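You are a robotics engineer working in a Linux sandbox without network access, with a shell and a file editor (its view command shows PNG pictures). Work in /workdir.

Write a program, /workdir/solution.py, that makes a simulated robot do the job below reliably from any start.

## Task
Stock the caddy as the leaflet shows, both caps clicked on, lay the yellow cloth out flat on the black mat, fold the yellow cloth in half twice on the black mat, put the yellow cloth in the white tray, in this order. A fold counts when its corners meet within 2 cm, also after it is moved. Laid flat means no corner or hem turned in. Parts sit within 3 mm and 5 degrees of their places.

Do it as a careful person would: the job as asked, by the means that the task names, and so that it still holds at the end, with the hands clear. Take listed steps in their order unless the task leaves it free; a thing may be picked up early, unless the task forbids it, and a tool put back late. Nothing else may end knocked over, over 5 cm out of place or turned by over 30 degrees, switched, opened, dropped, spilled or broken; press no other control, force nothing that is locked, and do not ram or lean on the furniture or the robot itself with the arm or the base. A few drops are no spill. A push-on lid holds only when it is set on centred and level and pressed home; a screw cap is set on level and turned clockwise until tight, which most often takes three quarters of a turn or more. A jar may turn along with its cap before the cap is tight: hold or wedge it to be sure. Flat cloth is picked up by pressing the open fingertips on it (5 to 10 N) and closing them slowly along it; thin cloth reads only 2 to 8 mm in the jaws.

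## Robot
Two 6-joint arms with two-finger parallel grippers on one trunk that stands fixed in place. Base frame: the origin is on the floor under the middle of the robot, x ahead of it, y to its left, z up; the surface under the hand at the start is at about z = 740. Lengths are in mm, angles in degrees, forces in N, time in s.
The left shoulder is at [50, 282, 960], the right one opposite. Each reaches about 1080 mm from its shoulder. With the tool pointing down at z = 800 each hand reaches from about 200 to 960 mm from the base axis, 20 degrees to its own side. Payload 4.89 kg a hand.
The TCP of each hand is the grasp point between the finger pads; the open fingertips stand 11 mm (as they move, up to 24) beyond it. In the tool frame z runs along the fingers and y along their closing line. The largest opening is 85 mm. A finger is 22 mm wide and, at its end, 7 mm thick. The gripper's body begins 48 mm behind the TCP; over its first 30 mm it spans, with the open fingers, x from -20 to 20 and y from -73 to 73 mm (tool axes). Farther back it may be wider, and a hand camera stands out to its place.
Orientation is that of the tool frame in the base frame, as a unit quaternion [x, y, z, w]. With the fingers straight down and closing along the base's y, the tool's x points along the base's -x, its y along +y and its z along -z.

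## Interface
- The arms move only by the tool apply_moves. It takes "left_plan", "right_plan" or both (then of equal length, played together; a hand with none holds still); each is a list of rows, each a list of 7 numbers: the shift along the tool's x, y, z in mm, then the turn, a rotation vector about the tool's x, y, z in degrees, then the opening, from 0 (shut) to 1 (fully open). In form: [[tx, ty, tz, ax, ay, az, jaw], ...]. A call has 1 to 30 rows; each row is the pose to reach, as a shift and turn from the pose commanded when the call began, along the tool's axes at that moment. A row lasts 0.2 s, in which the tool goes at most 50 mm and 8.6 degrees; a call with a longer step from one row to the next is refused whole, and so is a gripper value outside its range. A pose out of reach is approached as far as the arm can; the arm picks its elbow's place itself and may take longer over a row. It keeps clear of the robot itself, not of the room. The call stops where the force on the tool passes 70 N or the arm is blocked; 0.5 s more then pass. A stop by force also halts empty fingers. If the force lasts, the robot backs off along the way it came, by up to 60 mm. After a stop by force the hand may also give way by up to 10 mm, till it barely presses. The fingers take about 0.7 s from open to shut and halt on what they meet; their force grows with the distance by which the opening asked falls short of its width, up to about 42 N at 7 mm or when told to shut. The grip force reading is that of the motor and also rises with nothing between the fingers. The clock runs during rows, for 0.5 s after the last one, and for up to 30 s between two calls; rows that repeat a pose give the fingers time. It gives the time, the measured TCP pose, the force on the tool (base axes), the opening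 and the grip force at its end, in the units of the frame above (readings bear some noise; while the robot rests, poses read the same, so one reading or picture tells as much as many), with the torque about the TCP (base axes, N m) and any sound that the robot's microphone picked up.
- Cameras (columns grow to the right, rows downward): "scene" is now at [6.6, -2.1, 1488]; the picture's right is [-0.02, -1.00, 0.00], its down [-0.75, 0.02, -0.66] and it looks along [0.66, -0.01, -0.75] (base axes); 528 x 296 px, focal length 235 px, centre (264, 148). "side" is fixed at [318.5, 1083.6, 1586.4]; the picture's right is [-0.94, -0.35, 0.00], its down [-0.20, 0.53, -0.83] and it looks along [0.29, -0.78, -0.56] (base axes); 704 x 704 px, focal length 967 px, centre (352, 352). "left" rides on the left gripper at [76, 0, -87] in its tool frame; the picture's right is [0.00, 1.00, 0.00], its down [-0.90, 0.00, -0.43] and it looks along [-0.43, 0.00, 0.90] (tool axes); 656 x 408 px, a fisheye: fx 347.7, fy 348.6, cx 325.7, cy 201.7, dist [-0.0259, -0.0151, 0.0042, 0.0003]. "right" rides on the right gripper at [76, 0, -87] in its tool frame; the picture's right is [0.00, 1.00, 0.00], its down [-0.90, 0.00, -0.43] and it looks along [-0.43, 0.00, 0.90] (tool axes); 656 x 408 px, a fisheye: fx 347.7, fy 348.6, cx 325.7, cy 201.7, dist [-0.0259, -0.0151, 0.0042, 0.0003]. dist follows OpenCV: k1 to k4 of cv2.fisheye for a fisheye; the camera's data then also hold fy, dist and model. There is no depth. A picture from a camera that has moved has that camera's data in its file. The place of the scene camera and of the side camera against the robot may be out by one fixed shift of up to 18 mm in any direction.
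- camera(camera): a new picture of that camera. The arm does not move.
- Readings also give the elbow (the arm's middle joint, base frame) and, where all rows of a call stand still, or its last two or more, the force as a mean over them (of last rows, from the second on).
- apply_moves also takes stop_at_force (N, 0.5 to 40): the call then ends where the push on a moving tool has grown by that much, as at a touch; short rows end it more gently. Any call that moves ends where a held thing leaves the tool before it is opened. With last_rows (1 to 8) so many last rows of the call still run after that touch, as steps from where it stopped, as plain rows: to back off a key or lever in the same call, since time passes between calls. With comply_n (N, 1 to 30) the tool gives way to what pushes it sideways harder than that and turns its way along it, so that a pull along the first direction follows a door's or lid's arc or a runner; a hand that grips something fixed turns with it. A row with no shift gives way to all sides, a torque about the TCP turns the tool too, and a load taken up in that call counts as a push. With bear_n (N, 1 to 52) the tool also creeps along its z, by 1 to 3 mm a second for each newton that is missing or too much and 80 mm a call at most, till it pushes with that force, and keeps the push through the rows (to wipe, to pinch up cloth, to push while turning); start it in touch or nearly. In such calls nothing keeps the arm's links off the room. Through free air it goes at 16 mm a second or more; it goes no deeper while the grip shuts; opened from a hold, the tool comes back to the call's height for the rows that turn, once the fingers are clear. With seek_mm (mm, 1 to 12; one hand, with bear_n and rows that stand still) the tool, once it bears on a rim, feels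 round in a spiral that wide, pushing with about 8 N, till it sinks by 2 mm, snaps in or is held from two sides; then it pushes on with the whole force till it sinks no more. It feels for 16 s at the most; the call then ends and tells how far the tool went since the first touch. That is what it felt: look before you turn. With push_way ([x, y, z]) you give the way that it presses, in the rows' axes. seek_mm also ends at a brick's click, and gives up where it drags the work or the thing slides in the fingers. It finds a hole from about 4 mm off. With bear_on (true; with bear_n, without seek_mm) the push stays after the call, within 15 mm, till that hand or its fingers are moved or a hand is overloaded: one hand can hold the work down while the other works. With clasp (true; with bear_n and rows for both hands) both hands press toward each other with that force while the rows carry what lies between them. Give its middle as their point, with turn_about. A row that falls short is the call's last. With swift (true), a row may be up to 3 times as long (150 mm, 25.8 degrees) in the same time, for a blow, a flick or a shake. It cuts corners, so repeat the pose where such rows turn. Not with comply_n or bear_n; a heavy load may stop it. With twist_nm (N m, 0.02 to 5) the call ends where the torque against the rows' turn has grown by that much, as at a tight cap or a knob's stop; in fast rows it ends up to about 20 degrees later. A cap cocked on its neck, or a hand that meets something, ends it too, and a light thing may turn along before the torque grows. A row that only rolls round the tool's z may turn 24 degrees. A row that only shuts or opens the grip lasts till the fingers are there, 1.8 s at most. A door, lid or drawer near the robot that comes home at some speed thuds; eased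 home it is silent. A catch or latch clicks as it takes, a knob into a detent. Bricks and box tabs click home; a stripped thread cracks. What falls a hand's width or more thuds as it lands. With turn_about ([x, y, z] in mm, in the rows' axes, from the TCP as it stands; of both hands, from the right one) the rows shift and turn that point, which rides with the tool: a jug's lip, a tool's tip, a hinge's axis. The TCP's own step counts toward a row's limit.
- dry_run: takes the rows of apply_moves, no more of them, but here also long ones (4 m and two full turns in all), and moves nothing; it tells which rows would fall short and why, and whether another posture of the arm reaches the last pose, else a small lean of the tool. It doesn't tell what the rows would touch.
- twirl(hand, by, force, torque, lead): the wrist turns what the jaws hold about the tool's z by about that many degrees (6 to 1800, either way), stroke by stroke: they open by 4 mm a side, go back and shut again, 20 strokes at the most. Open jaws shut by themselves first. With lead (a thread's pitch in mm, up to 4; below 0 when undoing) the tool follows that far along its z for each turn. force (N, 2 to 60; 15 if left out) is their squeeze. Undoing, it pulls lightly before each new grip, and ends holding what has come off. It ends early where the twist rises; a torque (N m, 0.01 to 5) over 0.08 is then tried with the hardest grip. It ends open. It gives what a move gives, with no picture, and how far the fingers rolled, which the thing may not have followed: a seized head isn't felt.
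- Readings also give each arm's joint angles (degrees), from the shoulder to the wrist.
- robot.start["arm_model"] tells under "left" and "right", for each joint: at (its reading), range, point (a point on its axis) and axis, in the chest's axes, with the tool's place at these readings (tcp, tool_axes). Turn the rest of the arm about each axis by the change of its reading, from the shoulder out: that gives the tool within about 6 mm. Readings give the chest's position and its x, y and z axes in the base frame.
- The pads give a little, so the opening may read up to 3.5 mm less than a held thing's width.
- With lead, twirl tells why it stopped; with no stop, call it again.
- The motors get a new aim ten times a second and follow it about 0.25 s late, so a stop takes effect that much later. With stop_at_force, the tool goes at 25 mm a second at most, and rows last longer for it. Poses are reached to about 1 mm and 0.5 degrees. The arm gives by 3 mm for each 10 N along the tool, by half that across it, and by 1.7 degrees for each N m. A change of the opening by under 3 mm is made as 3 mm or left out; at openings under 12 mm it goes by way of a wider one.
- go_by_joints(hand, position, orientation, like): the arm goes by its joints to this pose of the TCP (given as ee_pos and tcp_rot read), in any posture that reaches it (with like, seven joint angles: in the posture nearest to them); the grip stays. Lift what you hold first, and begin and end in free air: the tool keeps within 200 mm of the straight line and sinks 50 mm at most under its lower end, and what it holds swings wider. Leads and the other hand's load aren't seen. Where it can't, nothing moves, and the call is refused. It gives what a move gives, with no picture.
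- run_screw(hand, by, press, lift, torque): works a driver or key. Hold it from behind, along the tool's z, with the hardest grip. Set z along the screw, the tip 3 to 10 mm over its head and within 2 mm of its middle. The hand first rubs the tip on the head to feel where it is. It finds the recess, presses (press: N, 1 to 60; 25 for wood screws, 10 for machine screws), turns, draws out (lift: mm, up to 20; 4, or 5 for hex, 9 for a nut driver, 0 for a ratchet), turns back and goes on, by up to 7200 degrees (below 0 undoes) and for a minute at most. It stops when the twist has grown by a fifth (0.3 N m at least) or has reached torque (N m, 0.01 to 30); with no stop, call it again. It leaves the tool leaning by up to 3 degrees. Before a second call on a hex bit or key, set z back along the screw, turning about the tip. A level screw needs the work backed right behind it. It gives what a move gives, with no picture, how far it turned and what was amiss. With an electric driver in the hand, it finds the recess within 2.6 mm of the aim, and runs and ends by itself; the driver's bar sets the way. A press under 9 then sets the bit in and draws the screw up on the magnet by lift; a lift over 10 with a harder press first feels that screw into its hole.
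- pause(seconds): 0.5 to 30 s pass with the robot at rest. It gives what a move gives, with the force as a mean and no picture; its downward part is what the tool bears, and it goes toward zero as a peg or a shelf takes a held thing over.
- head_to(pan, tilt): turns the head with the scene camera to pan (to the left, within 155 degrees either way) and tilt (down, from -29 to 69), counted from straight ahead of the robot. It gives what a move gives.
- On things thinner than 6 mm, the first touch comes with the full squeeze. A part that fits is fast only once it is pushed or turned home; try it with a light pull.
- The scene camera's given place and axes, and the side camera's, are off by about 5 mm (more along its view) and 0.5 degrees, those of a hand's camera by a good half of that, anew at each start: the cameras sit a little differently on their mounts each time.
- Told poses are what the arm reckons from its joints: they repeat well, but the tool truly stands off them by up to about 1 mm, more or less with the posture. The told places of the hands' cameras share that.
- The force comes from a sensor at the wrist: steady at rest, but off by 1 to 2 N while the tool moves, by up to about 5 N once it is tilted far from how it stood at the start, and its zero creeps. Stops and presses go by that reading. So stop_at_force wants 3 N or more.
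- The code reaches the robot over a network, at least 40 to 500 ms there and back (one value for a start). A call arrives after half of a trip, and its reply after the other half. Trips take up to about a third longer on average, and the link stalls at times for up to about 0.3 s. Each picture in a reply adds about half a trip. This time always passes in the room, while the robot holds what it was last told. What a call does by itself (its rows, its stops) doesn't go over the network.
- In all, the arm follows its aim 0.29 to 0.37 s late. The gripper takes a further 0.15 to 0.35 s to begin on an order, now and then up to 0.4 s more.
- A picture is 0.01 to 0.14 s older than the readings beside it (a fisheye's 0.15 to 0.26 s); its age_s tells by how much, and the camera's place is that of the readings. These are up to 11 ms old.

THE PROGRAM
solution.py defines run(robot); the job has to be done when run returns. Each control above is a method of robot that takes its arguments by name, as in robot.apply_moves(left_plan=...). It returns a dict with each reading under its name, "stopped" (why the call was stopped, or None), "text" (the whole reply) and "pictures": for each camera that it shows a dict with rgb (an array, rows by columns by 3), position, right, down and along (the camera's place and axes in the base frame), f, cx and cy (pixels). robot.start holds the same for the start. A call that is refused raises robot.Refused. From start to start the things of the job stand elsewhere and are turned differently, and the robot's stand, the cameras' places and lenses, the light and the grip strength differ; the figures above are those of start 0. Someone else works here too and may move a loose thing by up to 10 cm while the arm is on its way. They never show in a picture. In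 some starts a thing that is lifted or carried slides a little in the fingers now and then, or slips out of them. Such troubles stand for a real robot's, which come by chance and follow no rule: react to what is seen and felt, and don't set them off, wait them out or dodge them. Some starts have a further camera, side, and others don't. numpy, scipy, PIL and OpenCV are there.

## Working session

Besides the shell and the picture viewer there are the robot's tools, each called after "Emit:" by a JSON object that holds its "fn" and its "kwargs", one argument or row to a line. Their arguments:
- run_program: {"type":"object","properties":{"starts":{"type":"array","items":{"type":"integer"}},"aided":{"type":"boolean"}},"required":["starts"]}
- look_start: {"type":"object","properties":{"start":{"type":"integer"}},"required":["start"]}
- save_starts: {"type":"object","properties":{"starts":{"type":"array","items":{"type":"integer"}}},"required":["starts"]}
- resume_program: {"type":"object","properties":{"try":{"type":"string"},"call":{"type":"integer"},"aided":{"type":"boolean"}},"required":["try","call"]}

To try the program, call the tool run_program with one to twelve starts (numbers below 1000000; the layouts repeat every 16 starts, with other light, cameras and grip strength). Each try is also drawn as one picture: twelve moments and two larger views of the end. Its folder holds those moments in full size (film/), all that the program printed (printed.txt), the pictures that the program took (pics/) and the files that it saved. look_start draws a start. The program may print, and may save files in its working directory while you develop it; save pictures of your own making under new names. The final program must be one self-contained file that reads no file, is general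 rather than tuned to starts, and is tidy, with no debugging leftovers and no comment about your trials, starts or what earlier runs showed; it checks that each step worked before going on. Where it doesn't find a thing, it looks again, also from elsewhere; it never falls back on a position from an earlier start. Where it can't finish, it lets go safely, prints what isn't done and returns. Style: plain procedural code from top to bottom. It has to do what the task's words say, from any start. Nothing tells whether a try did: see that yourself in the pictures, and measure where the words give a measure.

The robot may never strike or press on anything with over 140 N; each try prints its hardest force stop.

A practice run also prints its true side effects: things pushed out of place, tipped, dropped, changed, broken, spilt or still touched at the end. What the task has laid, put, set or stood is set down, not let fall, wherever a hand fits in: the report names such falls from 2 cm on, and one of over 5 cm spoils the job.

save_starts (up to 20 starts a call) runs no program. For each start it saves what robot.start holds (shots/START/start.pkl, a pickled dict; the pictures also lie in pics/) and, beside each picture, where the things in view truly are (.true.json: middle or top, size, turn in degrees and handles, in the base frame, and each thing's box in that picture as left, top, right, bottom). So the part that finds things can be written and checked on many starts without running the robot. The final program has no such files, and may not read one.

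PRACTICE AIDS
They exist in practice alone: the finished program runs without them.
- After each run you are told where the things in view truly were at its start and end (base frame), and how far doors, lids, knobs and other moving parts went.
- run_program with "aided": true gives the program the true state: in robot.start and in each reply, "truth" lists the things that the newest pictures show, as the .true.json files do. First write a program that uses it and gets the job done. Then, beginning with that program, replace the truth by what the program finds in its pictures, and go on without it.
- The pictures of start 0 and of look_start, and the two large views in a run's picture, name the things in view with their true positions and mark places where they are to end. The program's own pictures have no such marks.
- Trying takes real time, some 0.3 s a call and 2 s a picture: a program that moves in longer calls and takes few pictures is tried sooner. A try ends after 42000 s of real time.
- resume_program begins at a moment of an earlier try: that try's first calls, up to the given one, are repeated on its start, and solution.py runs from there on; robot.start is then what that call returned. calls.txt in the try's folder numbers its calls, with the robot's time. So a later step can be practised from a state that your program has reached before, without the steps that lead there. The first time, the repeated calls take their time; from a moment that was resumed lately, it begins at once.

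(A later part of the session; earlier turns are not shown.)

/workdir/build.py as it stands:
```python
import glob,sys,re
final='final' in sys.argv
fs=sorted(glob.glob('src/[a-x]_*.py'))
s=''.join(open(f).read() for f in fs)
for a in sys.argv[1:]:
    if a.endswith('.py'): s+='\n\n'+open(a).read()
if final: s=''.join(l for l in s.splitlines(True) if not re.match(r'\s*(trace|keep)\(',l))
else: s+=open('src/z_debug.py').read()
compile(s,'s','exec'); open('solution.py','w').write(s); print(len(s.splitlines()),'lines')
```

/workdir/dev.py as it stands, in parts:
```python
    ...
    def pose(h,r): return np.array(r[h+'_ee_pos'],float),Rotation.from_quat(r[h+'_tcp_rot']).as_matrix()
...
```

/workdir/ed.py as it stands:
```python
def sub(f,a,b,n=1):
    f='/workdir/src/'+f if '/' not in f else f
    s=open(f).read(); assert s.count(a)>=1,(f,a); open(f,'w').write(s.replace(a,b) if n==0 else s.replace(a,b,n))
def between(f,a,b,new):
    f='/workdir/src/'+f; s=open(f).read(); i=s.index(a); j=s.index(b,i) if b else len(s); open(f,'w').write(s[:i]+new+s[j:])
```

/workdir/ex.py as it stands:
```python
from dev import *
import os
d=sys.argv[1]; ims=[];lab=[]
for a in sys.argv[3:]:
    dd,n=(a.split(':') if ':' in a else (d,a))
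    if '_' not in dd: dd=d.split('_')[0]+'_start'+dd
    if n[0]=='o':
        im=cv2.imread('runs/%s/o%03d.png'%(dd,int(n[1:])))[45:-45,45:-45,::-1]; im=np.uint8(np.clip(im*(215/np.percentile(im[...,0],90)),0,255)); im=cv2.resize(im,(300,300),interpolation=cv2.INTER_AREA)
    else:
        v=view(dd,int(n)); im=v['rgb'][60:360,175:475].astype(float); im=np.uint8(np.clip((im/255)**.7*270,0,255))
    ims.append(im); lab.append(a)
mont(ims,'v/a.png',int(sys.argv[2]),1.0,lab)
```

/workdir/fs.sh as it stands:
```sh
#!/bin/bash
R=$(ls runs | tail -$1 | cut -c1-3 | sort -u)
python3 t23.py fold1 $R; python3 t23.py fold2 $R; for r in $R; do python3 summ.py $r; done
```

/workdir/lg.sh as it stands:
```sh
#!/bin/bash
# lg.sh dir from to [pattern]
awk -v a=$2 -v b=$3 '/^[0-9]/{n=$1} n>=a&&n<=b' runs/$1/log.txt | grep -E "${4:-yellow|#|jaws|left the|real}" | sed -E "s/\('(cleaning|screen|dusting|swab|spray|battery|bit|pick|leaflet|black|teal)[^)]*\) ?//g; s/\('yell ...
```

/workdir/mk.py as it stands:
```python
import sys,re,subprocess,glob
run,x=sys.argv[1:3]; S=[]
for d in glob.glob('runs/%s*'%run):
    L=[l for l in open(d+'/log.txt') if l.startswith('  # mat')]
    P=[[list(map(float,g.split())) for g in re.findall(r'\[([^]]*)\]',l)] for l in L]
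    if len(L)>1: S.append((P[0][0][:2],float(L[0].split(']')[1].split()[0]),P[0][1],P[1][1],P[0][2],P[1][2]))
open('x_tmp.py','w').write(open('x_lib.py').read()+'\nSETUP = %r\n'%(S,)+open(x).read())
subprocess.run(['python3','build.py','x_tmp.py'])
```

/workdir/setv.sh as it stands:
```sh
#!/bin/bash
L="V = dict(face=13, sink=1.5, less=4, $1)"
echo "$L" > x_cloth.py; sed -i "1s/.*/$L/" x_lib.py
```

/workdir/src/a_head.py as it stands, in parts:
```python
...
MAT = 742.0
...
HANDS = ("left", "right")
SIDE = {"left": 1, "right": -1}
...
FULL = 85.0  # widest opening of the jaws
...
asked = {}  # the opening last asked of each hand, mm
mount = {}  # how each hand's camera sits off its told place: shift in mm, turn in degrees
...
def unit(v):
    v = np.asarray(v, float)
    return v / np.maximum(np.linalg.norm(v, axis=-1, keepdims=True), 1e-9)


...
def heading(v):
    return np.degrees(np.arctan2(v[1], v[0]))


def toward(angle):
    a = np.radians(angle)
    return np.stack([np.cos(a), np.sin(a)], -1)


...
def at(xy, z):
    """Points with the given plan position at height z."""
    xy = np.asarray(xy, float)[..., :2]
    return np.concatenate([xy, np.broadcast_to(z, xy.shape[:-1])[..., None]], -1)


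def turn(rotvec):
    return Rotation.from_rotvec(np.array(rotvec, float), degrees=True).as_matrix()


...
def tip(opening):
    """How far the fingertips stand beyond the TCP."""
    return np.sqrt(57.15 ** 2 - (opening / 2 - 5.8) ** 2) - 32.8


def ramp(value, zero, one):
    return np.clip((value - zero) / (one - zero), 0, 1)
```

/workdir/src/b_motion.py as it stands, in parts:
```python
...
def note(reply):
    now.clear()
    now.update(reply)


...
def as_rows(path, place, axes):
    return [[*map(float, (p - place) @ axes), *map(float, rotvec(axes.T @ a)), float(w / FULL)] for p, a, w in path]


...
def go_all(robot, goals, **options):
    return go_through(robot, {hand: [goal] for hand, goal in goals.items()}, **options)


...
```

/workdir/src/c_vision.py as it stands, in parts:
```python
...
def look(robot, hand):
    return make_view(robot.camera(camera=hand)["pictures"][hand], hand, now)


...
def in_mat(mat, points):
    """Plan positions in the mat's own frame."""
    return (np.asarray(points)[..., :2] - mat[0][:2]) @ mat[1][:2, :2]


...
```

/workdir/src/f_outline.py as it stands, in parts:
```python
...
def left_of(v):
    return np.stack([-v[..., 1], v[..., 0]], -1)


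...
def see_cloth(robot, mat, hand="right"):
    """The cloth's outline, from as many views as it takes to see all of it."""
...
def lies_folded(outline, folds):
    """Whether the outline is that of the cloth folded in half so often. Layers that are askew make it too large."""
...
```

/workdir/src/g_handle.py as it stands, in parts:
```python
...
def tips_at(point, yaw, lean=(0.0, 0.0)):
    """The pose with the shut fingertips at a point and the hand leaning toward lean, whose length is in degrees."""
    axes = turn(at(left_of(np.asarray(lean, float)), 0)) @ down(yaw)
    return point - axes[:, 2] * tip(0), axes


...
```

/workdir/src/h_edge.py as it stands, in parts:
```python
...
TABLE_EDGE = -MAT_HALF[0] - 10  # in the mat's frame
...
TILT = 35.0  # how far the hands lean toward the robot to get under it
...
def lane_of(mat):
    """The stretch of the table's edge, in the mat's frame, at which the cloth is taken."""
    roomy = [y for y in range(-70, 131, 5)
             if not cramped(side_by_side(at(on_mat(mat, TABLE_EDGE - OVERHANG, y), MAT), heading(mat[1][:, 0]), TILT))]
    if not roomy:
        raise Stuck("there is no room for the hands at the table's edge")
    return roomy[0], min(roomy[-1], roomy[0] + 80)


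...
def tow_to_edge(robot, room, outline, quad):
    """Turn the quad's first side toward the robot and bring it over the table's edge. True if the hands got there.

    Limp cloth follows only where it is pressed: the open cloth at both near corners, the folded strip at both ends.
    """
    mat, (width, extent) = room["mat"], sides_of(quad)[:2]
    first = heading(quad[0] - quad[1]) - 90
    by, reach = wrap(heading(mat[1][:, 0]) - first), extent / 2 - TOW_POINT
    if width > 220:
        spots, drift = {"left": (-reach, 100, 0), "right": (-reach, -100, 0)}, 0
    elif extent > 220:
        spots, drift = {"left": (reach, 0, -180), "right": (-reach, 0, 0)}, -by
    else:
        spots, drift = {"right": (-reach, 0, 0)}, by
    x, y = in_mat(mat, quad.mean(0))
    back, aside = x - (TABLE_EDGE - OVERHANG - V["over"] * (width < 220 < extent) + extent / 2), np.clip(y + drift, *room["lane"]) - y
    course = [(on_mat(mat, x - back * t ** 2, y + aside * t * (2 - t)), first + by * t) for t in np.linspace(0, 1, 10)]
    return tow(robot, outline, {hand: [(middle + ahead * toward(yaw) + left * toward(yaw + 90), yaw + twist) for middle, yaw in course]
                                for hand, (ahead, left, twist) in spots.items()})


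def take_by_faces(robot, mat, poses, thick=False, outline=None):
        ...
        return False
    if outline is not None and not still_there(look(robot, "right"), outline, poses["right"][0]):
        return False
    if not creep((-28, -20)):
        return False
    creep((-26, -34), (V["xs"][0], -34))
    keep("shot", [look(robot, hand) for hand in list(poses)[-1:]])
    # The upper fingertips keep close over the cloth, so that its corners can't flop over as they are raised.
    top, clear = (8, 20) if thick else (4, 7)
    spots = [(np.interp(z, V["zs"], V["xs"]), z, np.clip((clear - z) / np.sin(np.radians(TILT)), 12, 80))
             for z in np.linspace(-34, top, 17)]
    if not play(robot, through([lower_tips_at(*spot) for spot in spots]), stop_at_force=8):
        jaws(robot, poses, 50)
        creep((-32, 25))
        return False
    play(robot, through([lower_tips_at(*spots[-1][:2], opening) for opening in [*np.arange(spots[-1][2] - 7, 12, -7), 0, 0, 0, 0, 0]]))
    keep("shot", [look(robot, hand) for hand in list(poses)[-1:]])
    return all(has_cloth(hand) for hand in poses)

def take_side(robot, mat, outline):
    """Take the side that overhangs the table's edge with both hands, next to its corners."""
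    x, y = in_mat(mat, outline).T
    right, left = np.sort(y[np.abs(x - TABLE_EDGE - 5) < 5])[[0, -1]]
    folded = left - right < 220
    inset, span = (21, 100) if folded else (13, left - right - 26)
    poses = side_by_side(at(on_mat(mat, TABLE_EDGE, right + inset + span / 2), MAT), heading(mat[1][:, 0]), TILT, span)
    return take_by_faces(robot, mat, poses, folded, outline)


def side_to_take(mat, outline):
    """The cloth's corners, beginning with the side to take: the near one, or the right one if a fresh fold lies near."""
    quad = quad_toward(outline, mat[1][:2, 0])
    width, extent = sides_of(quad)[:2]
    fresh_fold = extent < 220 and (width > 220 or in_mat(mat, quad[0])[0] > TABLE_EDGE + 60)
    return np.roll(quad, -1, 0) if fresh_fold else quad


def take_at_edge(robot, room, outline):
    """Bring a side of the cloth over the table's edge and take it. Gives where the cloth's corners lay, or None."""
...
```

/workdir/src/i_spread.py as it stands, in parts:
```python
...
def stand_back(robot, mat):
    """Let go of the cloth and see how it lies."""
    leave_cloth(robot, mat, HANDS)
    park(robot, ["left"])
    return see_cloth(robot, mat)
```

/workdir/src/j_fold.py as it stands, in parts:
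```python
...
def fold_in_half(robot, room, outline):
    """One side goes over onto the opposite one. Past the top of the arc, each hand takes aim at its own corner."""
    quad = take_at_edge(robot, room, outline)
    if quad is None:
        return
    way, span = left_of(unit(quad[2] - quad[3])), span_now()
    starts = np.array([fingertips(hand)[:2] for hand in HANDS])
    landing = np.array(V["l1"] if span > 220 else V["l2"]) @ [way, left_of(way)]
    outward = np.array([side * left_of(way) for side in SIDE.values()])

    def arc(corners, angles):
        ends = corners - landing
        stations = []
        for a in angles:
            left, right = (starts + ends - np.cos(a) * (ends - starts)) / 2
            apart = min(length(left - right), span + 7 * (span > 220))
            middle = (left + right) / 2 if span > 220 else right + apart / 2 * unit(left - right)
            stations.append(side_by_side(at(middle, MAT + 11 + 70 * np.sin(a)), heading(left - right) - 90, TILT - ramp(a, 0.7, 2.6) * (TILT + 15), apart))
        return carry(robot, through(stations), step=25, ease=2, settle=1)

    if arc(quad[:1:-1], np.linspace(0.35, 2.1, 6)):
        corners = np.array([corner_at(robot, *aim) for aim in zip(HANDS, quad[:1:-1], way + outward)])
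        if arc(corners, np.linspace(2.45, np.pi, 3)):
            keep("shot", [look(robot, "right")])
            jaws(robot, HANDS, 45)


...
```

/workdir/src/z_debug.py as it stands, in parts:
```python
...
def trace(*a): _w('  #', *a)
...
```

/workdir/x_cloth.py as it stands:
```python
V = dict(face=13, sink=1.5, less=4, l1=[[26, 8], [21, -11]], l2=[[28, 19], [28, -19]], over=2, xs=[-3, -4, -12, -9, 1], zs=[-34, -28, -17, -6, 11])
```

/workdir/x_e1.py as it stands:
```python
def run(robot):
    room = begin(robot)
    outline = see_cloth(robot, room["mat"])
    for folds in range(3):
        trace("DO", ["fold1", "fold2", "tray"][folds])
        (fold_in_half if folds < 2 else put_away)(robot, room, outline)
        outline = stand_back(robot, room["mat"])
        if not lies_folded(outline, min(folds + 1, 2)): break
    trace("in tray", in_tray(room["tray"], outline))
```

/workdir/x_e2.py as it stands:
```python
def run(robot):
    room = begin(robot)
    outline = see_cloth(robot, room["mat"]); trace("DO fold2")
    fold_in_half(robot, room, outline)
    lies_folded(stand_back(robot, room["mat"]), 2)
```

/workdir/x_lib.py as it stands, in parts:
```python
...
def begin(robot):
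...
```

```bash
cd /workdir && ./fs.sh 4
```

```text
096:239 over [19,21] droop [[-18,16,-6],[-17,-12,-14]] jaws [[-11,14,16],[-13,-8,20]] land [[26,13],[26,-8]] gap [[-2,4,1],[4,7,7]]
097:235 over [22,21] droop [[-21,14,-8],[-17,-10,-12]] jaws [[-13,14,17],[-13,-8,18]] land [[27,14],[23,-7]] gap [[0,4,1],[-1,7,9]]
098:234 over [18,20] droop [[-17,14,-7],[-21,-13,-7]] jaws [[-11,14,15],[-14,-12,20]] land [[26,11],[25,-12]] gap [[-1,1,1],[1,2,3]]
099:236 over [19,22] droop [[-13,16,-14],[-22,-11,-8]] jaws [[-10,14,15],[-14,-9,20]] land [[25,13],[25,-9]] gap [[-4,0,9],[4,11,10]]
096:239 over [26,20] droop [[-15,-15,-20],[-19,-17,-4]] jaws [[-13,-14,18],[-11,-14,18]] land [[28,-18],[28,-19]] far [[-1,1,0],[1,-1,1]] near [[-2,2,7],[-2,1,3]] max 7
097:235 over [24,22] droop [[-10,-17,-20],[-18,-16,-4]] jaws [[-14,-15,19],[-16,-10,24]] land [[35,-18],[42,-12]] far [[0,0,0],[0,0,1]] near [[6,3,14],[14,8,0]] max 16
098:234 over [27,22] droop [[-14,-21,-17],[-19,-19,-9]] jaws [[-5,-17,6],[-18,-17,29]] land [[20,-26],[43,-23]] far [[1,0,0],[-1,0,1]] near [[-8,-6,21],[14,-3,0]] max 31
099:236 over [24,16] droop [[-2,-15,-16],[-5,-18,1]] jaws [[-14,-14,14],[-7,-15,8]] land [[15,-20],[18,-16]] far [[-1,-1,0],[1,1,8]] near [[-16,-2,12],[-12,2,5]] max 19
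239  | fold1 >99@23g290 l2r2 >51@43g10 | fold2 >50@61g292 l3r3 >26@81g7 | tray >26@100g11 l5r4 >25@123g10
235  | fold1 >99@19g289 l2r2 >50@39g11 | fold2 LEFT@46 >49@52g289 l8r3 >26@72g16 | tray >27@87g22 l4r5 >26@110g20
234  | fold1 >98@19g295 l2r2 >51@39g4 | fold2 LEFT@46 >49@56g291 l4r3 >27@77g31 | tray >27@96g35 >28@113g38 l4r4 >28@136g19
236  | fold1 LEFT@12 >97@18g284 l2r2 >50@38g15 | fold2 LEFT@45 >49@55g280 l2r8 >26@75g19 | tray LEFT@84 >26@94g28 l5r4 >25@117g18
```

```bash
cd /workdir && ./lg.sh 099_start236 75 117 'yellow|# edge' | cut -c1-140; python3 ex.py 099_start236 4 o38 o55 o75 o94 o117 098_start234:o77 098_start234:o96 098_start234:o136
```

```text
  # edge [-135.7  -279.89] -56.41 (-70,10)
80 CAM right tow_to_edge/tow [[658,9,751],[657,6,743],[642,5,756],[645,9,748]],0.26,769.0)
88 CAM right stand_back/see_cloth [[378,-103,747],[380,-100,732],[373,-85,755],[377,-89,745]],0.26,764.0)
  # edge [23.07 20.84] -73.30 (-70,10)
99 CAM right take_side/take_by_faces [[378,-103,747],[380,-100,732],[372,-86,754],[378,-89,745]],0.26,765.0)
102 CAM right take_side/take_by_faces [[383,-103,761],[382,-101,761],[380,-90,767],[382,-89,763]],0.25,776.0)
104 CAM left put_away/hang_over_tray [[486,-96,936],[485,-95,935],[486,-83,941],[486,-82,937]],0.09,954.0)
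105 CAM right put_away/hang_over_tray [[486,-96,936],[485,-95,935],[486,-83,941],[486,-82,937]],0.09,953.0)
107 CAM left put_away/hang_over_tray [[595,-384,937],[594,-383,936],[593,-372,942],[594,-371,938]],0,952.0)
115 CAM right stand_back/see_cloth [[515,-387,753],[510,-383,745],[513,-371,758],[515,-372,751]],0.25,771.0)
```

View /workdir/v/a.png

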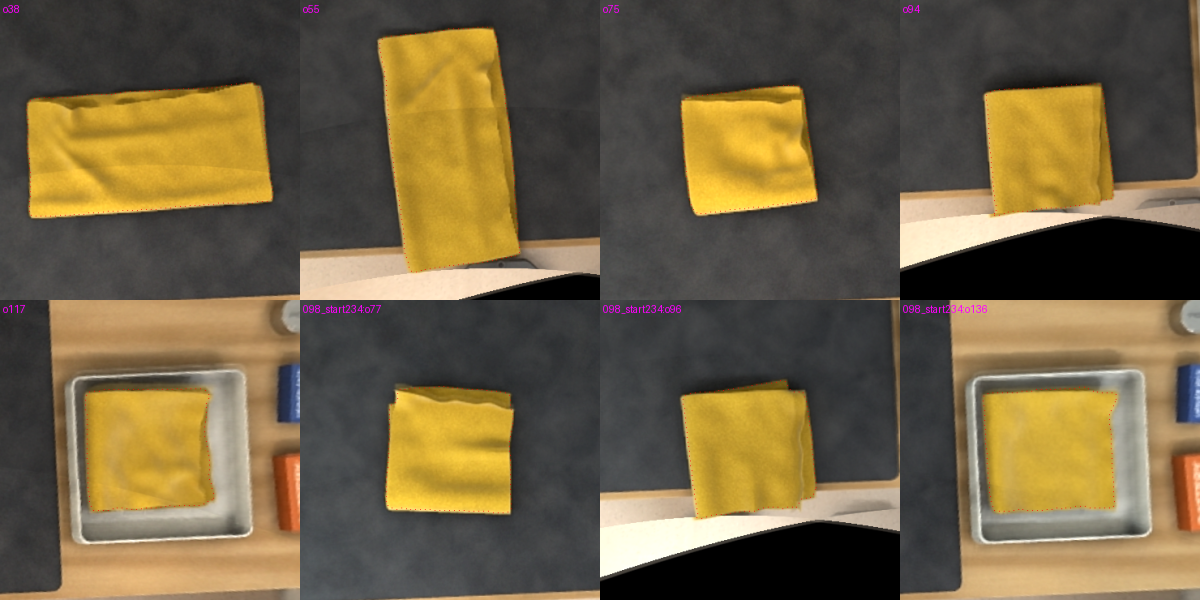

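```bash
cd /workdir && python3 - <<'E'
from ed import *
sub('h_edge.py','''    top, clear = (8, 20) if thick else (4, 7)
''','''    top, clear = (8, 20) if thick else (4, 7)
    slope = max(abs(axes[2, 1]) for _, axes in poses.values())
''')
sub('h_edge.py','(clear - z) / np.sin(np.radians(TILT))','(clear - z) / slope')
sub('h_edge.py','''heading(mat[1][:, 0]), TILT, span)
    return take''','''heading(mat[1][:, 0]), V["tilt"] if folded else TILT, span)
    return take''')
sub('h_edge.py','''y), MAT), heading(mat[1][:, 0]), TILT))]''','''y), MAT), heading(mat[1][:, 0]), V["tilt"]))]''')
sub('j_fold.py','TILT - ramp(a, 0.7, 2.6) * (TILT + 15)','np.interp(a, [0.7, 2.6], [TILT if span > 220 else V["tilt"] - 10, -15])')
E
cat > x_e3.py <<'E'
def run(robot):
    room = begin(robot)
    outline = see_cloth(robot, room["mat"])
    for folds in range(1, 3):
        trace("DO", ["fold1", "fold2", "tray"][folds])
        (fold_in_half if folds < 2 else put_away)(robot, room, outline)
        outline = stand_back(robot, room["mat"])
        if not lies_folded(outline, min(folds + 1, 2)): break
E
./setv.sh "tilt=58, l1=[[26, 9], [22, -9]], l2=[[28, 19], [28, -19]], over=0, xs=[-3, -4, -11, -9, 1], zs=[-34, -27, -16, -6, 9]"; python3 mk.py 088 x_e2.py
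```

```text
1795 lines
```

Emit:
{"fn": "resume_program", "kwargs": {
  "try": "098_start234",
  "call": 328,
  "aided": true
}}

```text
start 234: the program ran to its end; ended at 908 s after 57 calls; force stops 0; side effects: none; picture: runs/100_start234/film.png
truly, at the start (base frame, mm): cleaning caddy middle [627.0, 406.0, 756.0], turned -164.0 degrees; screen spray middle [761.0, 353.0, 792.0], turned 1.0 degrees; dusting brush middle [484.0, 330.0, 787.0], turned -70.0 degrees; swab tube middle [700.0, 296.0, 773.0], turned 176.0 degrees; spray cap middle [567.0, 301.0, 754.0], turned 152.0 degrees; swab tube top middle [476.0, 413.0, 750.0], turned 157.0 degrees; yellow cloth middle [932.0, -305.0, 765.0], its own corners [[919.0, -321.0, 742.0], [1030.0, -302.0, 742.0], [907.0, -366.0, 741.0], [839.0, -339.0, 741.0]], 19% lying open; black mat top [652.0, 14.0, 742.0], turned -88.0 degrees; white tray top [597.0, -354.0, 744.0], turned -88.0 degrees; white tray middle [597.0, -354.0, 752.0], turned -88.0 degrees
truly, at the end (base frame, mm): cleaning caddy middle [627.0, 406.0, 756.0], turned -164.0 degrees; screen spray middle [673.0, 419.0, 797.0], turned 2.0 degrees; dusting brush middle [625.0, 404.0, 793.0], turned -70.0 degrees; swab tube middle [583.0, 392.0, 779.0], turned 175.0 degrees; spray cap middle [673.0, 419.0, 840.0], turned 132.0 degrees; swab tube top middle [583.0, 392.0, 813.0], turned 156.0 degrees; yellow cloth middle [533.0, 18.0, 743.0], its own corners [[401.0, -65.0, 726.0], [396.0, -63.0, 734.0], [685.0, -38.0, 744.0], [686.0, -35.0, 743.0]], 49% lying open; black mat top [652.0, 14.0, 742.0], turned -88.0 degrees; white tray top [597.0, -354.0, 744.0], turned -88.0 degrees; leaflet middle [1001.0, 31.0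, 873.0], turned -86.0 degrees
```

Emit:
{"fn": "resume_program", "kwargs": {
  "try": "097_start235",
  "call": 295,
  "aided": true
}}

```text
start 235: the program ran to its end; ended at 674 s after 45 calls; force stops 0; side effects: none; picture: runs/101_start235/film.png
truly, at the start (base frame, mm): cleaning caddy middle [624.0, 347.0, 758.0], turned -39.0 degrees; screen spray middle [757.0, 410.0, 792.0], turned 102.0 degrees; dusting brush middle [837.0, 482.0, 787.0], turned 87.0 degrees; swab tube middle [496.0, 387.0, 773.0], turned -35.0 degrees; spray cap middle [579.0, 457.0, 754.0], turned 111.0 degrees; swab tube top middle [524.0, 451.0, 750.0], turned 31.0 degrees; yellow cloth middle [916.0, -341.0, 761.0], its own corners [[905.0, -341.0, 741.0], [1033.0, -357.0, 742.0], [865.0, -395.0, 768.0], [814.0, -316.0, 741.0]], 22% lying open; black mat top [692.0, 84.0, 742.0], turned -90.0 degrees; white tray top [624.0, -281.0, 744.0], turned -90.0 degrees; bit packet middle [695.0, -461.0, 748.0], turned -4.0 degrees; white tray middle [624.0, -281.0, 752.0], turned -90.0 degrees; pick tin middle [790.0, -460.0, 748.0], turned -90.0 degrees; battery packet middle [575.0, -462.0, 748.0], turned 3.0 degrees; teal kit box inner wall middle [671.0, -585.0, 741.0], turned to -0.0 degrees (shut 90.0, open 0.0); teal kit box wall top middle [671.0, -614.0, 741.0], turned to -0.0 degrees (shut 90.0, open 0.0); teal kit box front wall middle [672.0, -643.0, 741.0], turned to -0.0 degrees (shut 90.0, open 0.0)
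truly, at the end (base frame, mm): cleaning caddy middle [624.0, 347.0, 758.0], turned -39.0 degrees; screen spray middle [588.0, 378.0, 798.0], turned 102.0 degrees; dusting brush middle [626.0, 347.0, 794.0], turned 87.0 degrees; swab tube middle [661.0, 319.0, 781.0], turned -36.0 degrees; spray cap middle [588.0, 379.0, 841.0], turned -59.0 degrees; swab tube top middle [661.0, 319.0, 815.0], turned -170.0 degrees; yellow cloth middle [574.0, 90.0, 743.0], its own corners [[443.0, 14.0, 723.0], [434.0, 15.0, 739.0], [723.0, 27.0, 744.0], [721.0, 29.0, 743.0]], 49% lying open; black mat top [692.0, 84.0, 742.0], turned -90.0 degrees; white tray top [624.0, -281.0, 744.0], turned -90.0 degrees; leaflet middle [1044.0, 153.0, 873.0], turned -92.0 degrees
truly, parts that move: teal kit box inner wall turns from 90 (shut) to 0 (open) degrees: -0 at the start, -0 to -0 on the way, -0 at the end; teal kit box wall top turns from 90 (shut) to 0 (open) degrees: -0 at the start, -0 to -0 on the way, -0 at the end; teal kit box front wall turns from 90 (shut) to 0 (open) degrees: -0 at the start, -0 to -0 on the way, -0 at the end
```

Emit:
{"fn": "resume_program", "kwargs": {
  "try": "088_start236",
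  "call": 370,
  "aided": true
}}

```text
start 236: the program ran to its end; ended at 970 s after 75 calls; force stops 0; side effects: none; picture: runs/102_start236/film.png
truly, at the start (base frame, mm): cleaning caddy middle [772.0, 423.0, 756.0], turned -150.0 degrees; screen spray middle [655.0, 368.0, 792.0], turned -106.0 degrees; dusting brush middle [443.0, 408.0, 787.0], turned 29.0 degrees; swab tube middle [428.0, 331.0, 773.0], turned -173.0 degrees; spray cap middle [544.0, 409.0, 754.0], turned -91.0 degrees; swab tube top middle [552.0, 459.0, 750.0], turned 160.0 degrees; yellow cloth middle [827.0, -258.0, 762.0], its own corners [[810.0, -275.0, 741.0], [918.0, -250.0, 742.0], [744.0, -300.0, 756.0], [725.0, -297.0, 741.0]], 17% lying open; black mat top [621.0, 53.0, 742.0], turned -87.0 degrees; white tray top [568.0, -315.0, 744.0], turned -87.0 degrees; white tray middle [568.0, -315.0, 752.0], turned -87.0 degrees; bit packet middle [647.0, -491.0, 748.0], turned -1.0 degrees; battery packet middle [527.0, -497.0, 748.0], turned 6.0 degrees; pick tin middle [742.0, -487.0, 748.0], turned -87.0 degrees
truly, at the end (base frame, mm): cleaning caddy middle [772.0, 423.0, 756.0], turned -150.0 degrees; screen spray middle [812.0, 446.0, 797.0], turned -106.0 degrees; dusting brush middle [770.0, 422.0, 793.0], turned 29.0 degrees; swab tube middle [732.0, 399.0, 779.0], turned -172.0 degrees; spray cap middle [812.0, 446.0, 840.0], turned -116.0 degrees; swab tube top middle [732.0, 399.0, 813.0], turned 160.0 degrees; yellow cloth middle [510.0, 58.0, 745.0], its own corners [[657.0, -7.0, 751.0], [661.0, 8.0, 743.0], [380.0, -21.0, 729.0], [371.0, -25.0, 741.0]], 50% lying open; black mat top [621.0, 53.0, 742.0], turned -87.0 degrees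; white tray top [568.0, -315.0, 744.0], turned -87.0 degrees; white tray middle [568.0, -315.0, 752.0], turned -87.0 degrees; battery packet middle [527.0, -497.0, 748.0], turned 6.0 degrees; bit packet middle [647.0, -491.0, 748.0], turned -1.0 degrees; pick tin middle [742.0, -487.0, 748.0], turned -87.0 degrees
truly, parts that move: teal kit box right front ear turns from 90 (shut) to 0 (open) degrees: -0 at the start, -0 to -0 on the way, -0 at the end; teal kit box inner wall turns from 90 (shut) to 0 (open) degrees: -0 at the start, -0 to -0 on the way, -0 at the end; teal kit box wall top turns from 90 (shut) to 0 (open) degrees: -0 at the start, -0 to -0 on the way, -0 at the end; teal kit box front wall turns from 90 (shut) to 0 (open) degrees: -0 at the start, -0 to -0 on the way, -0 at the end
```

```bash
cd /workdir && ./fs.sh 3
```

```text
234  | fold2 SHORT:take_by_faces@6 >49@12g291 SHORT:take_by_faces@13 >49@23g291 SHORT:take_by_faces@24 >49@30g291 SHORT:take_by_faces@31 >49@41g291 SHORT:take_by_faces@42 >49@52g291 >49@57g291
235  | fold2 SHORT:take_by_faces@6 >49@12g289 SHORT:take_by_faces@13 >49@19g289 SHORT:take_by_faces@20 >49@26g289 SHORT:take_by_faces@27 >49@33g289 SHORT:take_by_faces@34 >49@40g289 >49@45g289
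236  | fold2 SHORT:take_by_faces@10 >50@20g292 SHORT:take_by_faces@21 >50@31g292 SHORT:creep@34 >50@44g292 SHORT:take_by_faces@45 >50@55g292 SHORT:take_by_faces@56 >50@66g292 >50@75g292
```

```bash
cd /workdir && grep -h "approached" runs/10[012]*/log.txt | cut -c1-260 | sed -n '1p;6p;11p;13p'; grep -n "^6\b\|^ *334" runs/100*/calls.txt | cut -c1-600 | head -3; sed -n 1,60p kin.py | head -70
```

```text
6 take_by_faces/go_through 22 t771 3s l [393.0, 61.5, 810.9] F[-1, 0, 0] w80.0 g0 r [401.6, -47.7, 814.5] F[1, 0, 0] w80.0 g0   left hand out of reach, approached as fa right hand out of reach, approached as f
6 take_by_faces/go_through 22 t577 3s l [437.3, 138.3, 813.7] F[1, 0, -1] w80.0 g0 r [431.5, 31.4, 807.7] F[0, 0, -1] w80.8 g0   left hand out of reach, approached as fa
10 take_by_faces/go_through 23 t823 3s l [361.3, 100.8, 811.2] F[1, -1, 2] w80.4 g0 r [364.4, -5.9, 809.2] F[-4, -2, 0] w80.1 g0   left hand out of reach, approached as fa
34 creep/go_through 10 t879 1s l [360.2, 97.1, 811.0] F[2, -1, 2] w80.4 g0 r [364.6, -5.6, 810.3] F[-4, -2, 0] w80.1 g0   left hand out of reach, approached as fa right hand out of reach, approached as f
6:6 15.4 s apply_moves
334:334 771.2 s apply_moves
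import numpy as np, pickle
from scipy.spatial.transform import Rotation as Rot
ST=pickle.load(open('/workdir/shots/0/start.pkl','rb'))
AM=ST['arm_model']; CH=np.array(ST['chest position'])
J=[0,1,3,4,5,6]
def fk(h,q):
    m=AM[h]; R=np.eye(3); t=np.zeros(3); pts=[]; axes=[]
    for k,j in enumerate(J):
        p=R@np.array(m['point'][j])+t; a=R@np.array(m['axis'][j]); a/=np.linalg.norm(a)
        pts.append(p+CH); axes.append(a)
        D=Rot.from_rotvec(a*np.radians(q[k]-m['at'][j])).as_matrix()
        R=D@R; t=D@(t-p)+p
    return R@np.array(m['tcp'])+t+CH, R@np.array(m['tool_axes']).T, np.array(pts), np.array(axes)
def ik(h,p,R,q0=None,it=40):
    q=np.array([AM[h]['at'][j] for j in J]) if q0 is None else np.array(q0,float)
    for _ in range(it):
        tp,tR,pts,ax=fk(h,q)
        e=np.r_[p-tp,200*Rot.from_matrix(R@tR.T).as_rotvec()]
        if np.linalg.norm(e)<0.2: break
        Jm=np.vstack([np.cross(ax,tp-pts).T,200*ax.T])
        dq=np.degrees(np.linalg.solve(Jm.T@Jm+100*np.eye(6),Jm.T@e))
        q+=dq*min(1,15/np.abs(dq).max())
    return q,np.linalg.norm(e)
def path(h,poses,q=None,n=10):
    q=np.array([AM[h]['at'][j] for j in J]) if q is None else q
    for p,R in poses:
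        p0,R0,_,_=fk(h,q); w=Rot.from_matrix(R0.T@R).as_rotvec()
        for k in range(1,n+1):
            q,e=ik(h,p0+(np.array(p)-p0)*k/n,R0@Rot.from_rotvec(w*k/n).as_matrix(),q)
    return q,e
def aim(az,dip,roll=0):
    # fingers point to azimuth az, dip degrees below level; roll 0: camera underneath (as from tool-down pitched forward); 180: camera above
    return Rot.from_euler('z',az,degrees=True).as_matrix()@Rot.from_euler('y',-(90-dip),degrees=True).as_matrix()@np.diag([-1.,1,-1])@Rot.from_euler('z',roll,degrees=True).as_matrix()
if __name__=='__main__':
    np.set_printoptions(precision=0,suppress=True,linewidth=200)
    for p in ([550,0,1300],[500,-50,1300],[550,-50,1250],[600,-100,1280],[500,0,1350],[700,150,760],[850,150,760]):
        q,e=path('right',[(p,aim(0,90))]); print('right hold',p,q,round(e,1))
    for az in (0,-30,-50,-70,-90):
      for dip in (0,30):
        for roll in (0,90,-90):
            q,e=path('left',[([550,0,900],aim(az,90)),([550,0,900],aim(az,dip,roll))]); tp,R,pts,ax=fk('left',q)
            print(az,dip,roll,q,round(e,1),pts[2:].ravel())
```

```bash
cd /workdir && cat > x_e5.py <<'E'
def run(robot):
    note(robot.start)
    for hand in HANDS:
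        asked[hand], mount[hand] = FULL, np.zeros(6)
    def sbs(middle, yaw, lean, span, splay):
        left = at(toward(yaw + 90), 0); poses = {}
        for hand, side in SIDE.items():
            axes = turn(-lean * left) @ tips_at(middle, yaw - 90 * side, splay * side * left[:2])[1]
            poses[hand] = middle + span / 2 * side * left - axes[:, 2] * tip(0), axes
        return poses
    go_all(robot, sbs(np.array([420., 0, 900]), 0, 35, 200, 6))
    first = True
    for x, y in ((290, -30), (290, 20), (420, -50), (420, 80)):
        for tilt in (35, 45, 55, 65):
            out = []
            for splay in (6, 9, 12, 16):
                P = sbs(np.array([x, y, 760.]), 0, tilt, 100, splay)
                r = robot.dry_run(**{h + "_plan": as_rows([(*P[h], 80)], *pose(h)) for h in HANDS})
                t = r["text"]
                out.append(len(t))
                if tilt in (35, 65) and splay == 6 and x == 420 and y == 80: trace(t[:600])
            trace(x, y, tilt, out)
E
python3 mk.py 088 x_e5.py
```

```text
1812 lines
```

Emit:
{"fn": "run_program", "kwargs": {
  "starts": [240],
  "aided": true
}}

```text
start 240: the program ran to its end; ended at 22 s after 65 calls; force stops 0; side effects: none; picture: runs/103_start240/film.png
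truly, at the start (base frame, mm): cleaning caddy middle [785.0, 333.0, 756.0], turned 168.0 degrees; screen spray middle [548.0, 345.0, 792.0], turned -125.0 degrees; dusting brush middle [615.0, 270.0, 787.0], turned -102.0 degrees; swab tube middle [493.0, 355.0, 773.0], turned 165.0 degrees; spray cap middle [620.0, 320.0, 754.0], turned 44.0 degrees; swab tube top middle [571.0, 399.0, 750.0], turned -161.0 degrees; yellow cloth middle [924.0, -416.0, 759.0], its own corners [[915.0, -433.0, 741.0], [1016.0, -378.0, 741.0], [949.0, -462.0, 773.0], [812.0, -466.0, 741.0]], 23% lying open; black mat top [683.0, -21.0, 742.0], turned -91.0 degrees; white tray top [604.0, -384.0, 744.0], turned -91.0 degrees; white tray middle [604.0, -384.0, 752.0], turned -91.0 degrees; bit packet middle [669.0, -566.0, 748.0], turned -5.0 degrees; battery packet middle [549.0, -563.0, 748.0], turned 2.0 degrees; pick tin middle [764.0, -568.0, 748.0], turned -91.0 degrees
truly, at the end (base frame, mm): cleaning caddy middle [785.0, 333.0, 756.0], turned 168.0 degrees; screen spray middle [548.0, 345.0, 792.0], turned -125.0 degrees; dusting brush middle [615.0, 270.0, 787.0], turned -102.0 degrees; swab tube middle [493.0, 355.0, 773.0], turned 165.0 degrees; spray cap middle [620.0, 320.0, 754.0], turned 44.0 degrees; swab tube top middle [571.0, 399.0, 750.0], turned -161.0 degrees; yellow cloth middle [924.0, -416.0, 759.0], its own corners [[915.0, -433.0, 741.0], [1016.0, -378.0, 741.0], [949.0, -462.0, 773.0], [812.0, -466.0, 741.0]], 23% lying open; black mat top [683.0, -21.0, 742.0], turned -91.0 degrees; white tray top [604.0, -384.0, 744.0], turned -91.0 degrees; white tray middle [604.0, -384.0, 752.0], turned -91.0 degrees
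```

```bash
cd /workdir && cat runs/103*/log.txt | cut -c1-650
```

```text
1 go_through 16 t4 2s l [406.1, 102.6, 919.8] F[2, -2, 0] w85.2 g0 r [406.3, -103.0, 919.5] F[0, 0, 2] w85.2 g0  
  # 290 -30 35 [21, 21, 21, 21]
  # 290 -30 45 [483, 483, 483, 484]
  # 290 -30 55 [487, 487, 487, 487]
  # 290 -30 65 [484, 484, 484, 484]
  # 290 20 35 [21, 21, 21, 21]
  # 290 20 45 [483, 483, 483, 484]
  # 290 20 55 [487, 487, 487, 487]
  # 290 20 65 [484, 484, 484, 478]
  # 420 -50 35 [21, 21, 21, 21]
  # 420 -50 45 [21, 21, 21, 21]
  # 420 -50 55 [485, 485, 485, 485]
  # 420 -50 65 [483, 483, 483, 406]
  # every row is in reach
  # 420 80 35 [21, 21, 21, 21]
  # 420 80 45 [21, 21, 21, 21]
  # 420 80 55 [485, 485, 485, 485]
  # left hand would fall short: row 1 (row 1: the arm would meet the robot's body; short by 42.0 mm and 8.0 degrees; no clear posture reaches the last pose from here; it does with the tool turned by [-6.0, 0.0, -14.0] degrees about the base axes)right hand would fall short: row 1 (row 1: the arm would meet the robot's body; short by 51.0 mm and 8.0 degrees; no clear posture reaches the last pose from here; it does with the tool turned by [-1.0, 15.0, 1.0] degrees about the base axes)
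  # 420 80 65 [485, 488, 408, 408]
real time 16.36
```

```bash
cd /workdir && python3 - <<'E'
from ed import *
sub('h_edge.py','''    slope = max(abs(axes[2, 1]) for _, axes in poses.values())
''','')
sub('h_edge.py','(clear - z) / slope','(clear - z) / np.sin(np.radians(TILT))')
sub('h_edge.py','V["tilt"] if folded else TILT','TILT')
sub('h_edge.py','V["tilt"]','TILT')
sub('j_fold.py','[TILT if span > 220 else V["tilt"] - 10, -15]','[TILT, -15]')
E
cat > x_e5.py <<'E'
_play = play
def play(robot, paths, **o):
    n = len(next(iter(paths.values())))
    if o.get("stop_at_force") == 8:
        for a in range(0, n, 3):
            _play(robot, {h: p[a:a + 3] for h, p in paths.items()}, **o); look(robot, "right")
        return True
    return _play(robot, paths, **o)
def run(robot):
    room = begin(robot)
    outline = see_cloth(robot, room["mat"]); trace("DO fold2")
    take_at_edge(robot, room, outline)
E
./setv.sh "l1=[[26, 9], [22, -9]], l2=[[28, 19], [28, -19]], over=0, xs=[-3, -4, -12, -9, 1], zs=[-34, -28, -17, -6, 11]"; python3 mk.py 088 x_e5.py
```

```text
1801 lines
```

Emit:
{"fn": "resume_program", "kwargs": {
  "try": "098_start234",
  "call": 328,
  "aided": true
}}

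```text
start 234: the program ran to its end; ended at 795 s after 24 calls; force stops 0; side effects: polish cloth is still touched; picture: runs/104_start234/film.png
truly, at the start (base frame, mm): cleaning caddy middle [627.0, 406.0, 756.0], turned -164.0 degrees; screen spray middle [761.0, 353.0, 792.0], turned 1.0 degrees; dusting brush middle [484.0, 330.0, 787.0], turned -70.0 degrees; swab tube middle [700.0, 296.0, 773.0], turned 176.0 degrees; spray cap middle [567.0, 301.0, 754.0], turned 152.0 degrees; swab tube top middle [476.0, 413.0, 750.0], turned 157.0 degrees; yellow cloth middle [932.0, -305.0, 765.0], its own corners [[919.0, -321.0, 742.0], [1030.0, -302.0, 742.0], [907.0, -366.0, 741.0], [839.0, -339.0, 741.0]], 19% lying open; black mat top [652.0, 14.0, 742.0], turned -88.0 degrees; white tray top [597.0, -354.0, 744.0], turned -88.0 degrees; white tray middle [597.0, -354.0, 752.0], turned -88.0 degrees
truly, at the end (base frame, mm): cleaning caddy middle [627.0, 406.0, 756.0], turned -164.0 degrees; screen spray middle [673.0, 419.0, 797.0], turned 2.0 degrees; dusting brush middle [625.0, 404.0, 793.0], turned -70.0 degrees; swab tube middle [583.0, 392.0, 779.0], turned 175.0 degrees; spray cap middle [673.0, 419.0, 840.0], turned 132.0 degrees; swab tube top middle [583.0, 392.0, 813.0], turned 156.0 degrees; yellow cloth middle [522.0, 17.0, 747.0], its own corners [[415.0, -50.0, 748.0], [396.0, -58.0, 777.0], [669.0, -41.0, 745.0], [670.0, -41.0, 743.0]], 46% lying open; black mat top [652.0, 14.0, 742.0], turned -88.0 degrees; white tray top [597.0, -354.0, 744.0], turned -88.0 degrees; white tray middle [597.0, -354.0, 752.0], turned -88.0 degrees
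```

```bash
cd /workdir && ./lg.sh 104_start234 5 99 'yellow' | cut -c1-110; python3 ex.py 104_start234 4 $(grep "CAM right" runs/104*/log.txt | tail -8 | cut -d' ' -f1)
```

```text
10 CAM right take_side/take_by_faces [[408,-64,725],[399,-62,733],[685,-38,744],[686,-35,743]],0.48,754.0)
12 CAM right take_side/take_by_faces [[413,-62,726],[398,-63,739],[685,-38,744],[686,-35,743]],0.48,755.0)
14 CAM right take_side/take_by_faces [[406,-61,728],[396,-63,744],[685,-38,744],[686,-35,743]],0.49,758.0)
16 CAM right take_side/take_by_faces [[406,-57,730],[395,-62,752],[685,-38,744],[686,-35,743]],0.49,761.0)
18 CAM right take_side/take_by_faces [[410,-47,731],[397,-60,757],[685,-38,744],[686,-35,743]],0.48,767.0)
20 CAM right take_side/take_by_faces [[414,-47,739],[400,-59,769],[685,-38,744],[686,-35,743]],0.48,772.0)
22 CAM right take_side/take_by_faces [[422,-48,745],[403,-60,774],[685,-38,744],[686,-35,743]],0.48,776.0)
24 CAM right take_side/take_by_faces [[415,-50,748],[396,-58,777],[669,-41,745],[670,-41,743]],0.46,777.0)
```

View /workdir/v/a.png

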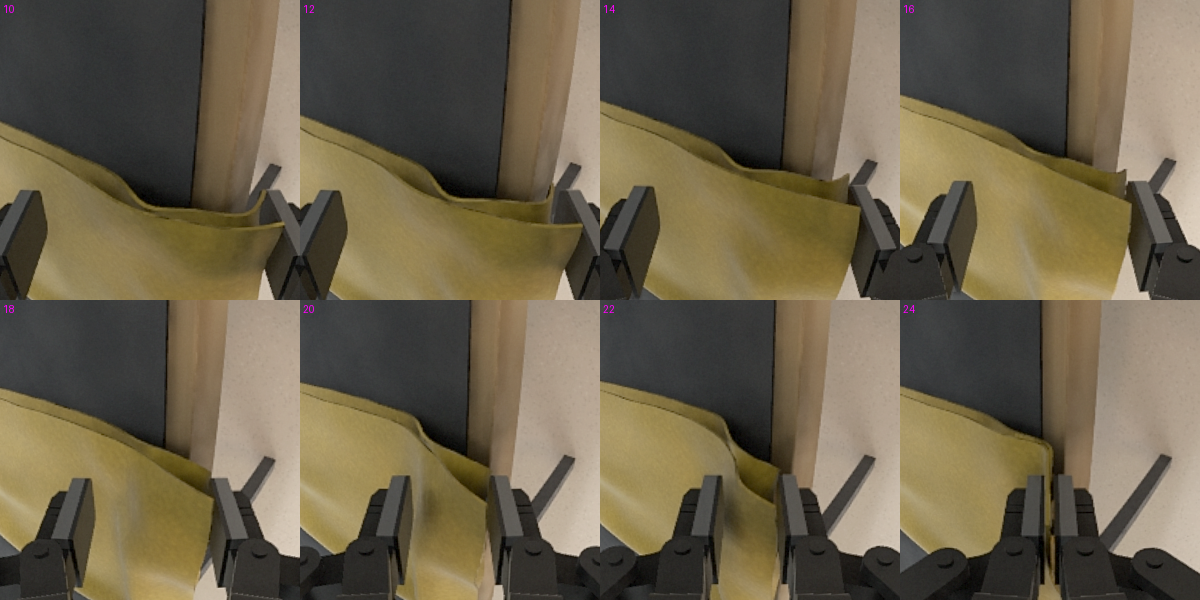

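```bash
cd /workdir && python3 - <<'E'
from ed import *
sub('h_edge.py','''{"left": (reach, 0, -180), "right": (-reach, 0, 0)}, -by''','''{"left": (-reach, 0, 0), "right": (reach, 0, 180)}, -by''')
sub('h_edge.py','''spots, drift = {"right": (-reach, 0, 0)}, by''','''spots, drift = {"right": (-reach, 0, 0)}, by''')
sub('h_edge.py','right + inset + span / 2','left - inset - span / 2')
sub('h_edge.py','np.roll(quad, -1, 0) if fresh_fold','np.roll(quad, 1, 0) if fresh_fold')
sub('h_edge.py','or the right one if','or the left one if')
sub('j_fold.py','else right + apart / 2 * unit(left - right)','else left + apart / 2 * unit(right - left)')
sub('j_fold.py','''    landing = np.array(V["l1"] if span > 220 else V["l2"]) @ [way, left_of(way)]
''','''    overhang = TABLE_EDGE - in_mat(room["mat"], quad[:2])[:, :1]
    landing = overhang * way + np.array(V["l1"] if span > 220 else V["l2"]) @ [way, left_of(way)]
''')
E
sed -i 's/H\[1\]/H[0]/g; s/G\[1\]/G[0]/g' t23.py
./setv.sh "l1=[[4, 12], [4, -9]], l2=[[8, 19], [8, -19]], over=-2, xs=[-4, -5, -9, -7, 1], zs=[-34, -26, -16, -5, 11]"; python3 mk.py 088 x_e1.py
```

```text
1799 lines
```

Emit:
{"fn": "resume_program", "kwargs": {
  "try": "088_start234",
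  "call": 272,
  "aided": true
}}

```text
start 234: the program ran to its end; ended at 895 s after 115 calls; force stops 0; side effects: none; picture: runs/105_start234/film.png
truly, at the start (base frame, mm): cleaning caddy middle [627.0, 406.0, 756.0], turned -164.0 degrees; screen spray middle [761.0, 353.0, 792.0], turned 1.0 degrees; dusting brush middle [484.0, 330.0, 787.0], turned -70.0 degrees; swab tube middle [700.0, 296.0, 773.0], turned 176.0 degrees; spray cap middle [567.0, 301.0, 754.0], turned 152.0 degrees; swab tube top middle [476.0, 413.0, 750.0], turned 157.0 degrees; yellow cloth middle [932.0, -305.0, 765.0], its own corners [[919.0, -321.0, 742.0], [1030.0, -302.0, 742.0], [907.0, -366.0, 741.0], [839.0, -339.0, 741.0]], 19% lying open; black mat top [652.0, 14.0, 742.0], turned -88.0 degrees; white tray top [597.0, -354.0, 744.0], turned -88.0 degrees; white tray middle [597.0, -354.0, 752.0], turned -88.0 degrees
truly, at the end (base frame, mm): cleaning caddy middle [627.0, 406.0, 756.0], turned -164.0 degrees; screen spray middle [673.0, 419.0, 797.0], turned 2.0 degrees; dusting brush middle [625.0, 404.0, 793.0], turned -70.0 degrees; swab tube middle [583.0, 392.0, 779.0], turned 175.0 degrees; spray cap middle [673.0, 419.0, 840.0], turned 132.0 degrees; swab tube top middle [583.0, 392.0, 813.0], turned 156.0 degrees; yellow cloth middle [605.0, -358.0, 750.0], its own corners [[535.0, -287.0, 745.0], [538.0, -288.0, 748.0], [538.0, -284.0, 749.0], [535.0, -291.0, 751.0]], 26% lying open; black mat top [652.0, 14.0, 742.0], turned -88.0 degrees; white tray top [597.0, -354.0, 744.0], turned -88.0 degrees; leaflet middle [1001.0, 31.0, 873.0], turned -86.0 degrees
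truly, parts that move: teal kit box inner wall turns from 90 (shut) to 0 (open) degrees: -0 at the start, -0 to -0 on the way, -0 at the end; teal kit box wall top turns from 90 (shut) to 0 (open) degrees: -0 at the start, -0 to -0 on the way, -0 at the end; teal kit box front wall turns from 90 (shut) to 0 (open) degrees: -0 at the start, -0 to -0 on the way, -0 at the end; teal kit box right front ear turns from 90 (shut) to 0 (open) degrees: -0 at the start, -0 to -0 on the way, -0 at the end
```

Emit:
{"fn": "resume_program", "kwargs": {
  "try": "088_start235",
  "call": 243,
  "aided": true
}}

```text
start 235: the program ran to its end; ended at 676 s after 110 calls; force stops 0; side effects: none; picture: runs/106_start235/film.png
truly, at the start (base frame, mm): cleaning caddy middle [624.0, 347.0, 758.0], turned -39.0 degrees; screen spray middle [757.0, 410.0, 792.0], turned 102.0 degrees; dusting brush middle [837.0, 482.0, 787.0], turned 87.0 degrees; swab tube middle [496.0, 387.0, 773.0], turned -35.0 degrees; spray cap middle [579.0, 457.0, 754.0], turned 111.0 degrees; swab tube top middle [524.0, 451.0, 750.0], turned 31.0 degrees; yellow cloth middle [916.0, -341.0, 761.0], its own corners [[905.0, -341.0, 741.0], [1033.0, -357.0, 742.0], [865.0, -395.0, 768.0], [814.0, -316.0, 741.0]], 22% lying open; black mat top [692.0, 84.0, 742.0], turned -90.0 degrees; white tray top [624.0, -281.0, 744.0], turned -90.0 degrees; bit packet middle [695.0, -461.0, 748.0], turned -4.0 degrees; white tray middle [624.0, -281.0, 752.0], turned -90.0 degrees; pick tin middle [790.0, -460.0, 748.0], turned -90.0 degrees; battery packet middle [575.0, -462.0, 748.0], turned 3.0 degrees; teal kit box inner wall middle [671.0, -585.0, 741.0], turned to -0.0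 degrees (shut 90.0, open 0.0); teal kit box wall top middle [671.0, -614.0, 741.0], turned to -0.0 degrees (shut 90.0, open 0.0); teal kit box front wall middle [672.0, -643.0, 741.0], turned to -0.0 degrees (shut 90.0, open 0.0)
truly, at the end (base frame, mm): cleaning caddy middle [624.0, 347.0, 758.0], turned -39.0 degrees; screen spray middle [588.0, 378.0, 798.0], turned 102.0 degrees; dusting brush middle [626.0, 347.0, 794.0], turned 87.0 degrees; swab tube middle [661.0, 319.0, 781.0], turned -36.0 degrees; spray cap middle [588.0, 379.0, 841.0], turned -59.0 degrees; swab tube top middle [661.0, 319.0, 815.0], turned -170.0 degrees; yellow cloth middle [633.0, -287.0, 748.0], its own corners [[564.0, -211.0, 745.0], [567.0, -215.0, 749.0], [569.0, -211.0, 751.0], [565.0, -226.0, 762.0]], 26% lying open; black mat top [692.0, 84.0, 742.0], turned -90.0 degrees; white tray top [624.0, -281.0, 744.0], turned -90.0 degrees; leaflet middle [1044.0, 153.0, 873.0], turned -92.0 degrees
truly, parts that move: teal kit box inner wall turns from 90 (shut) to 0 (open) degrees: -0 at the start, -0 to -0 on the way, -0 at the end; teal kit box wall top turns from 90 (shut) to 0 (open) degrees: -0 at the start, -0 to -0 on the way, -0 at the end; teal kit box front wall turns from 90 (shut) to 0 (open) degrees: -0 at the start, -0 to -0 on the way, -0 at the end; teal kit box right front ear turns from 90 (shut) to 0 (open) degrees: -0 at the start, -0 to -0 on the way, -0 at the end
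```

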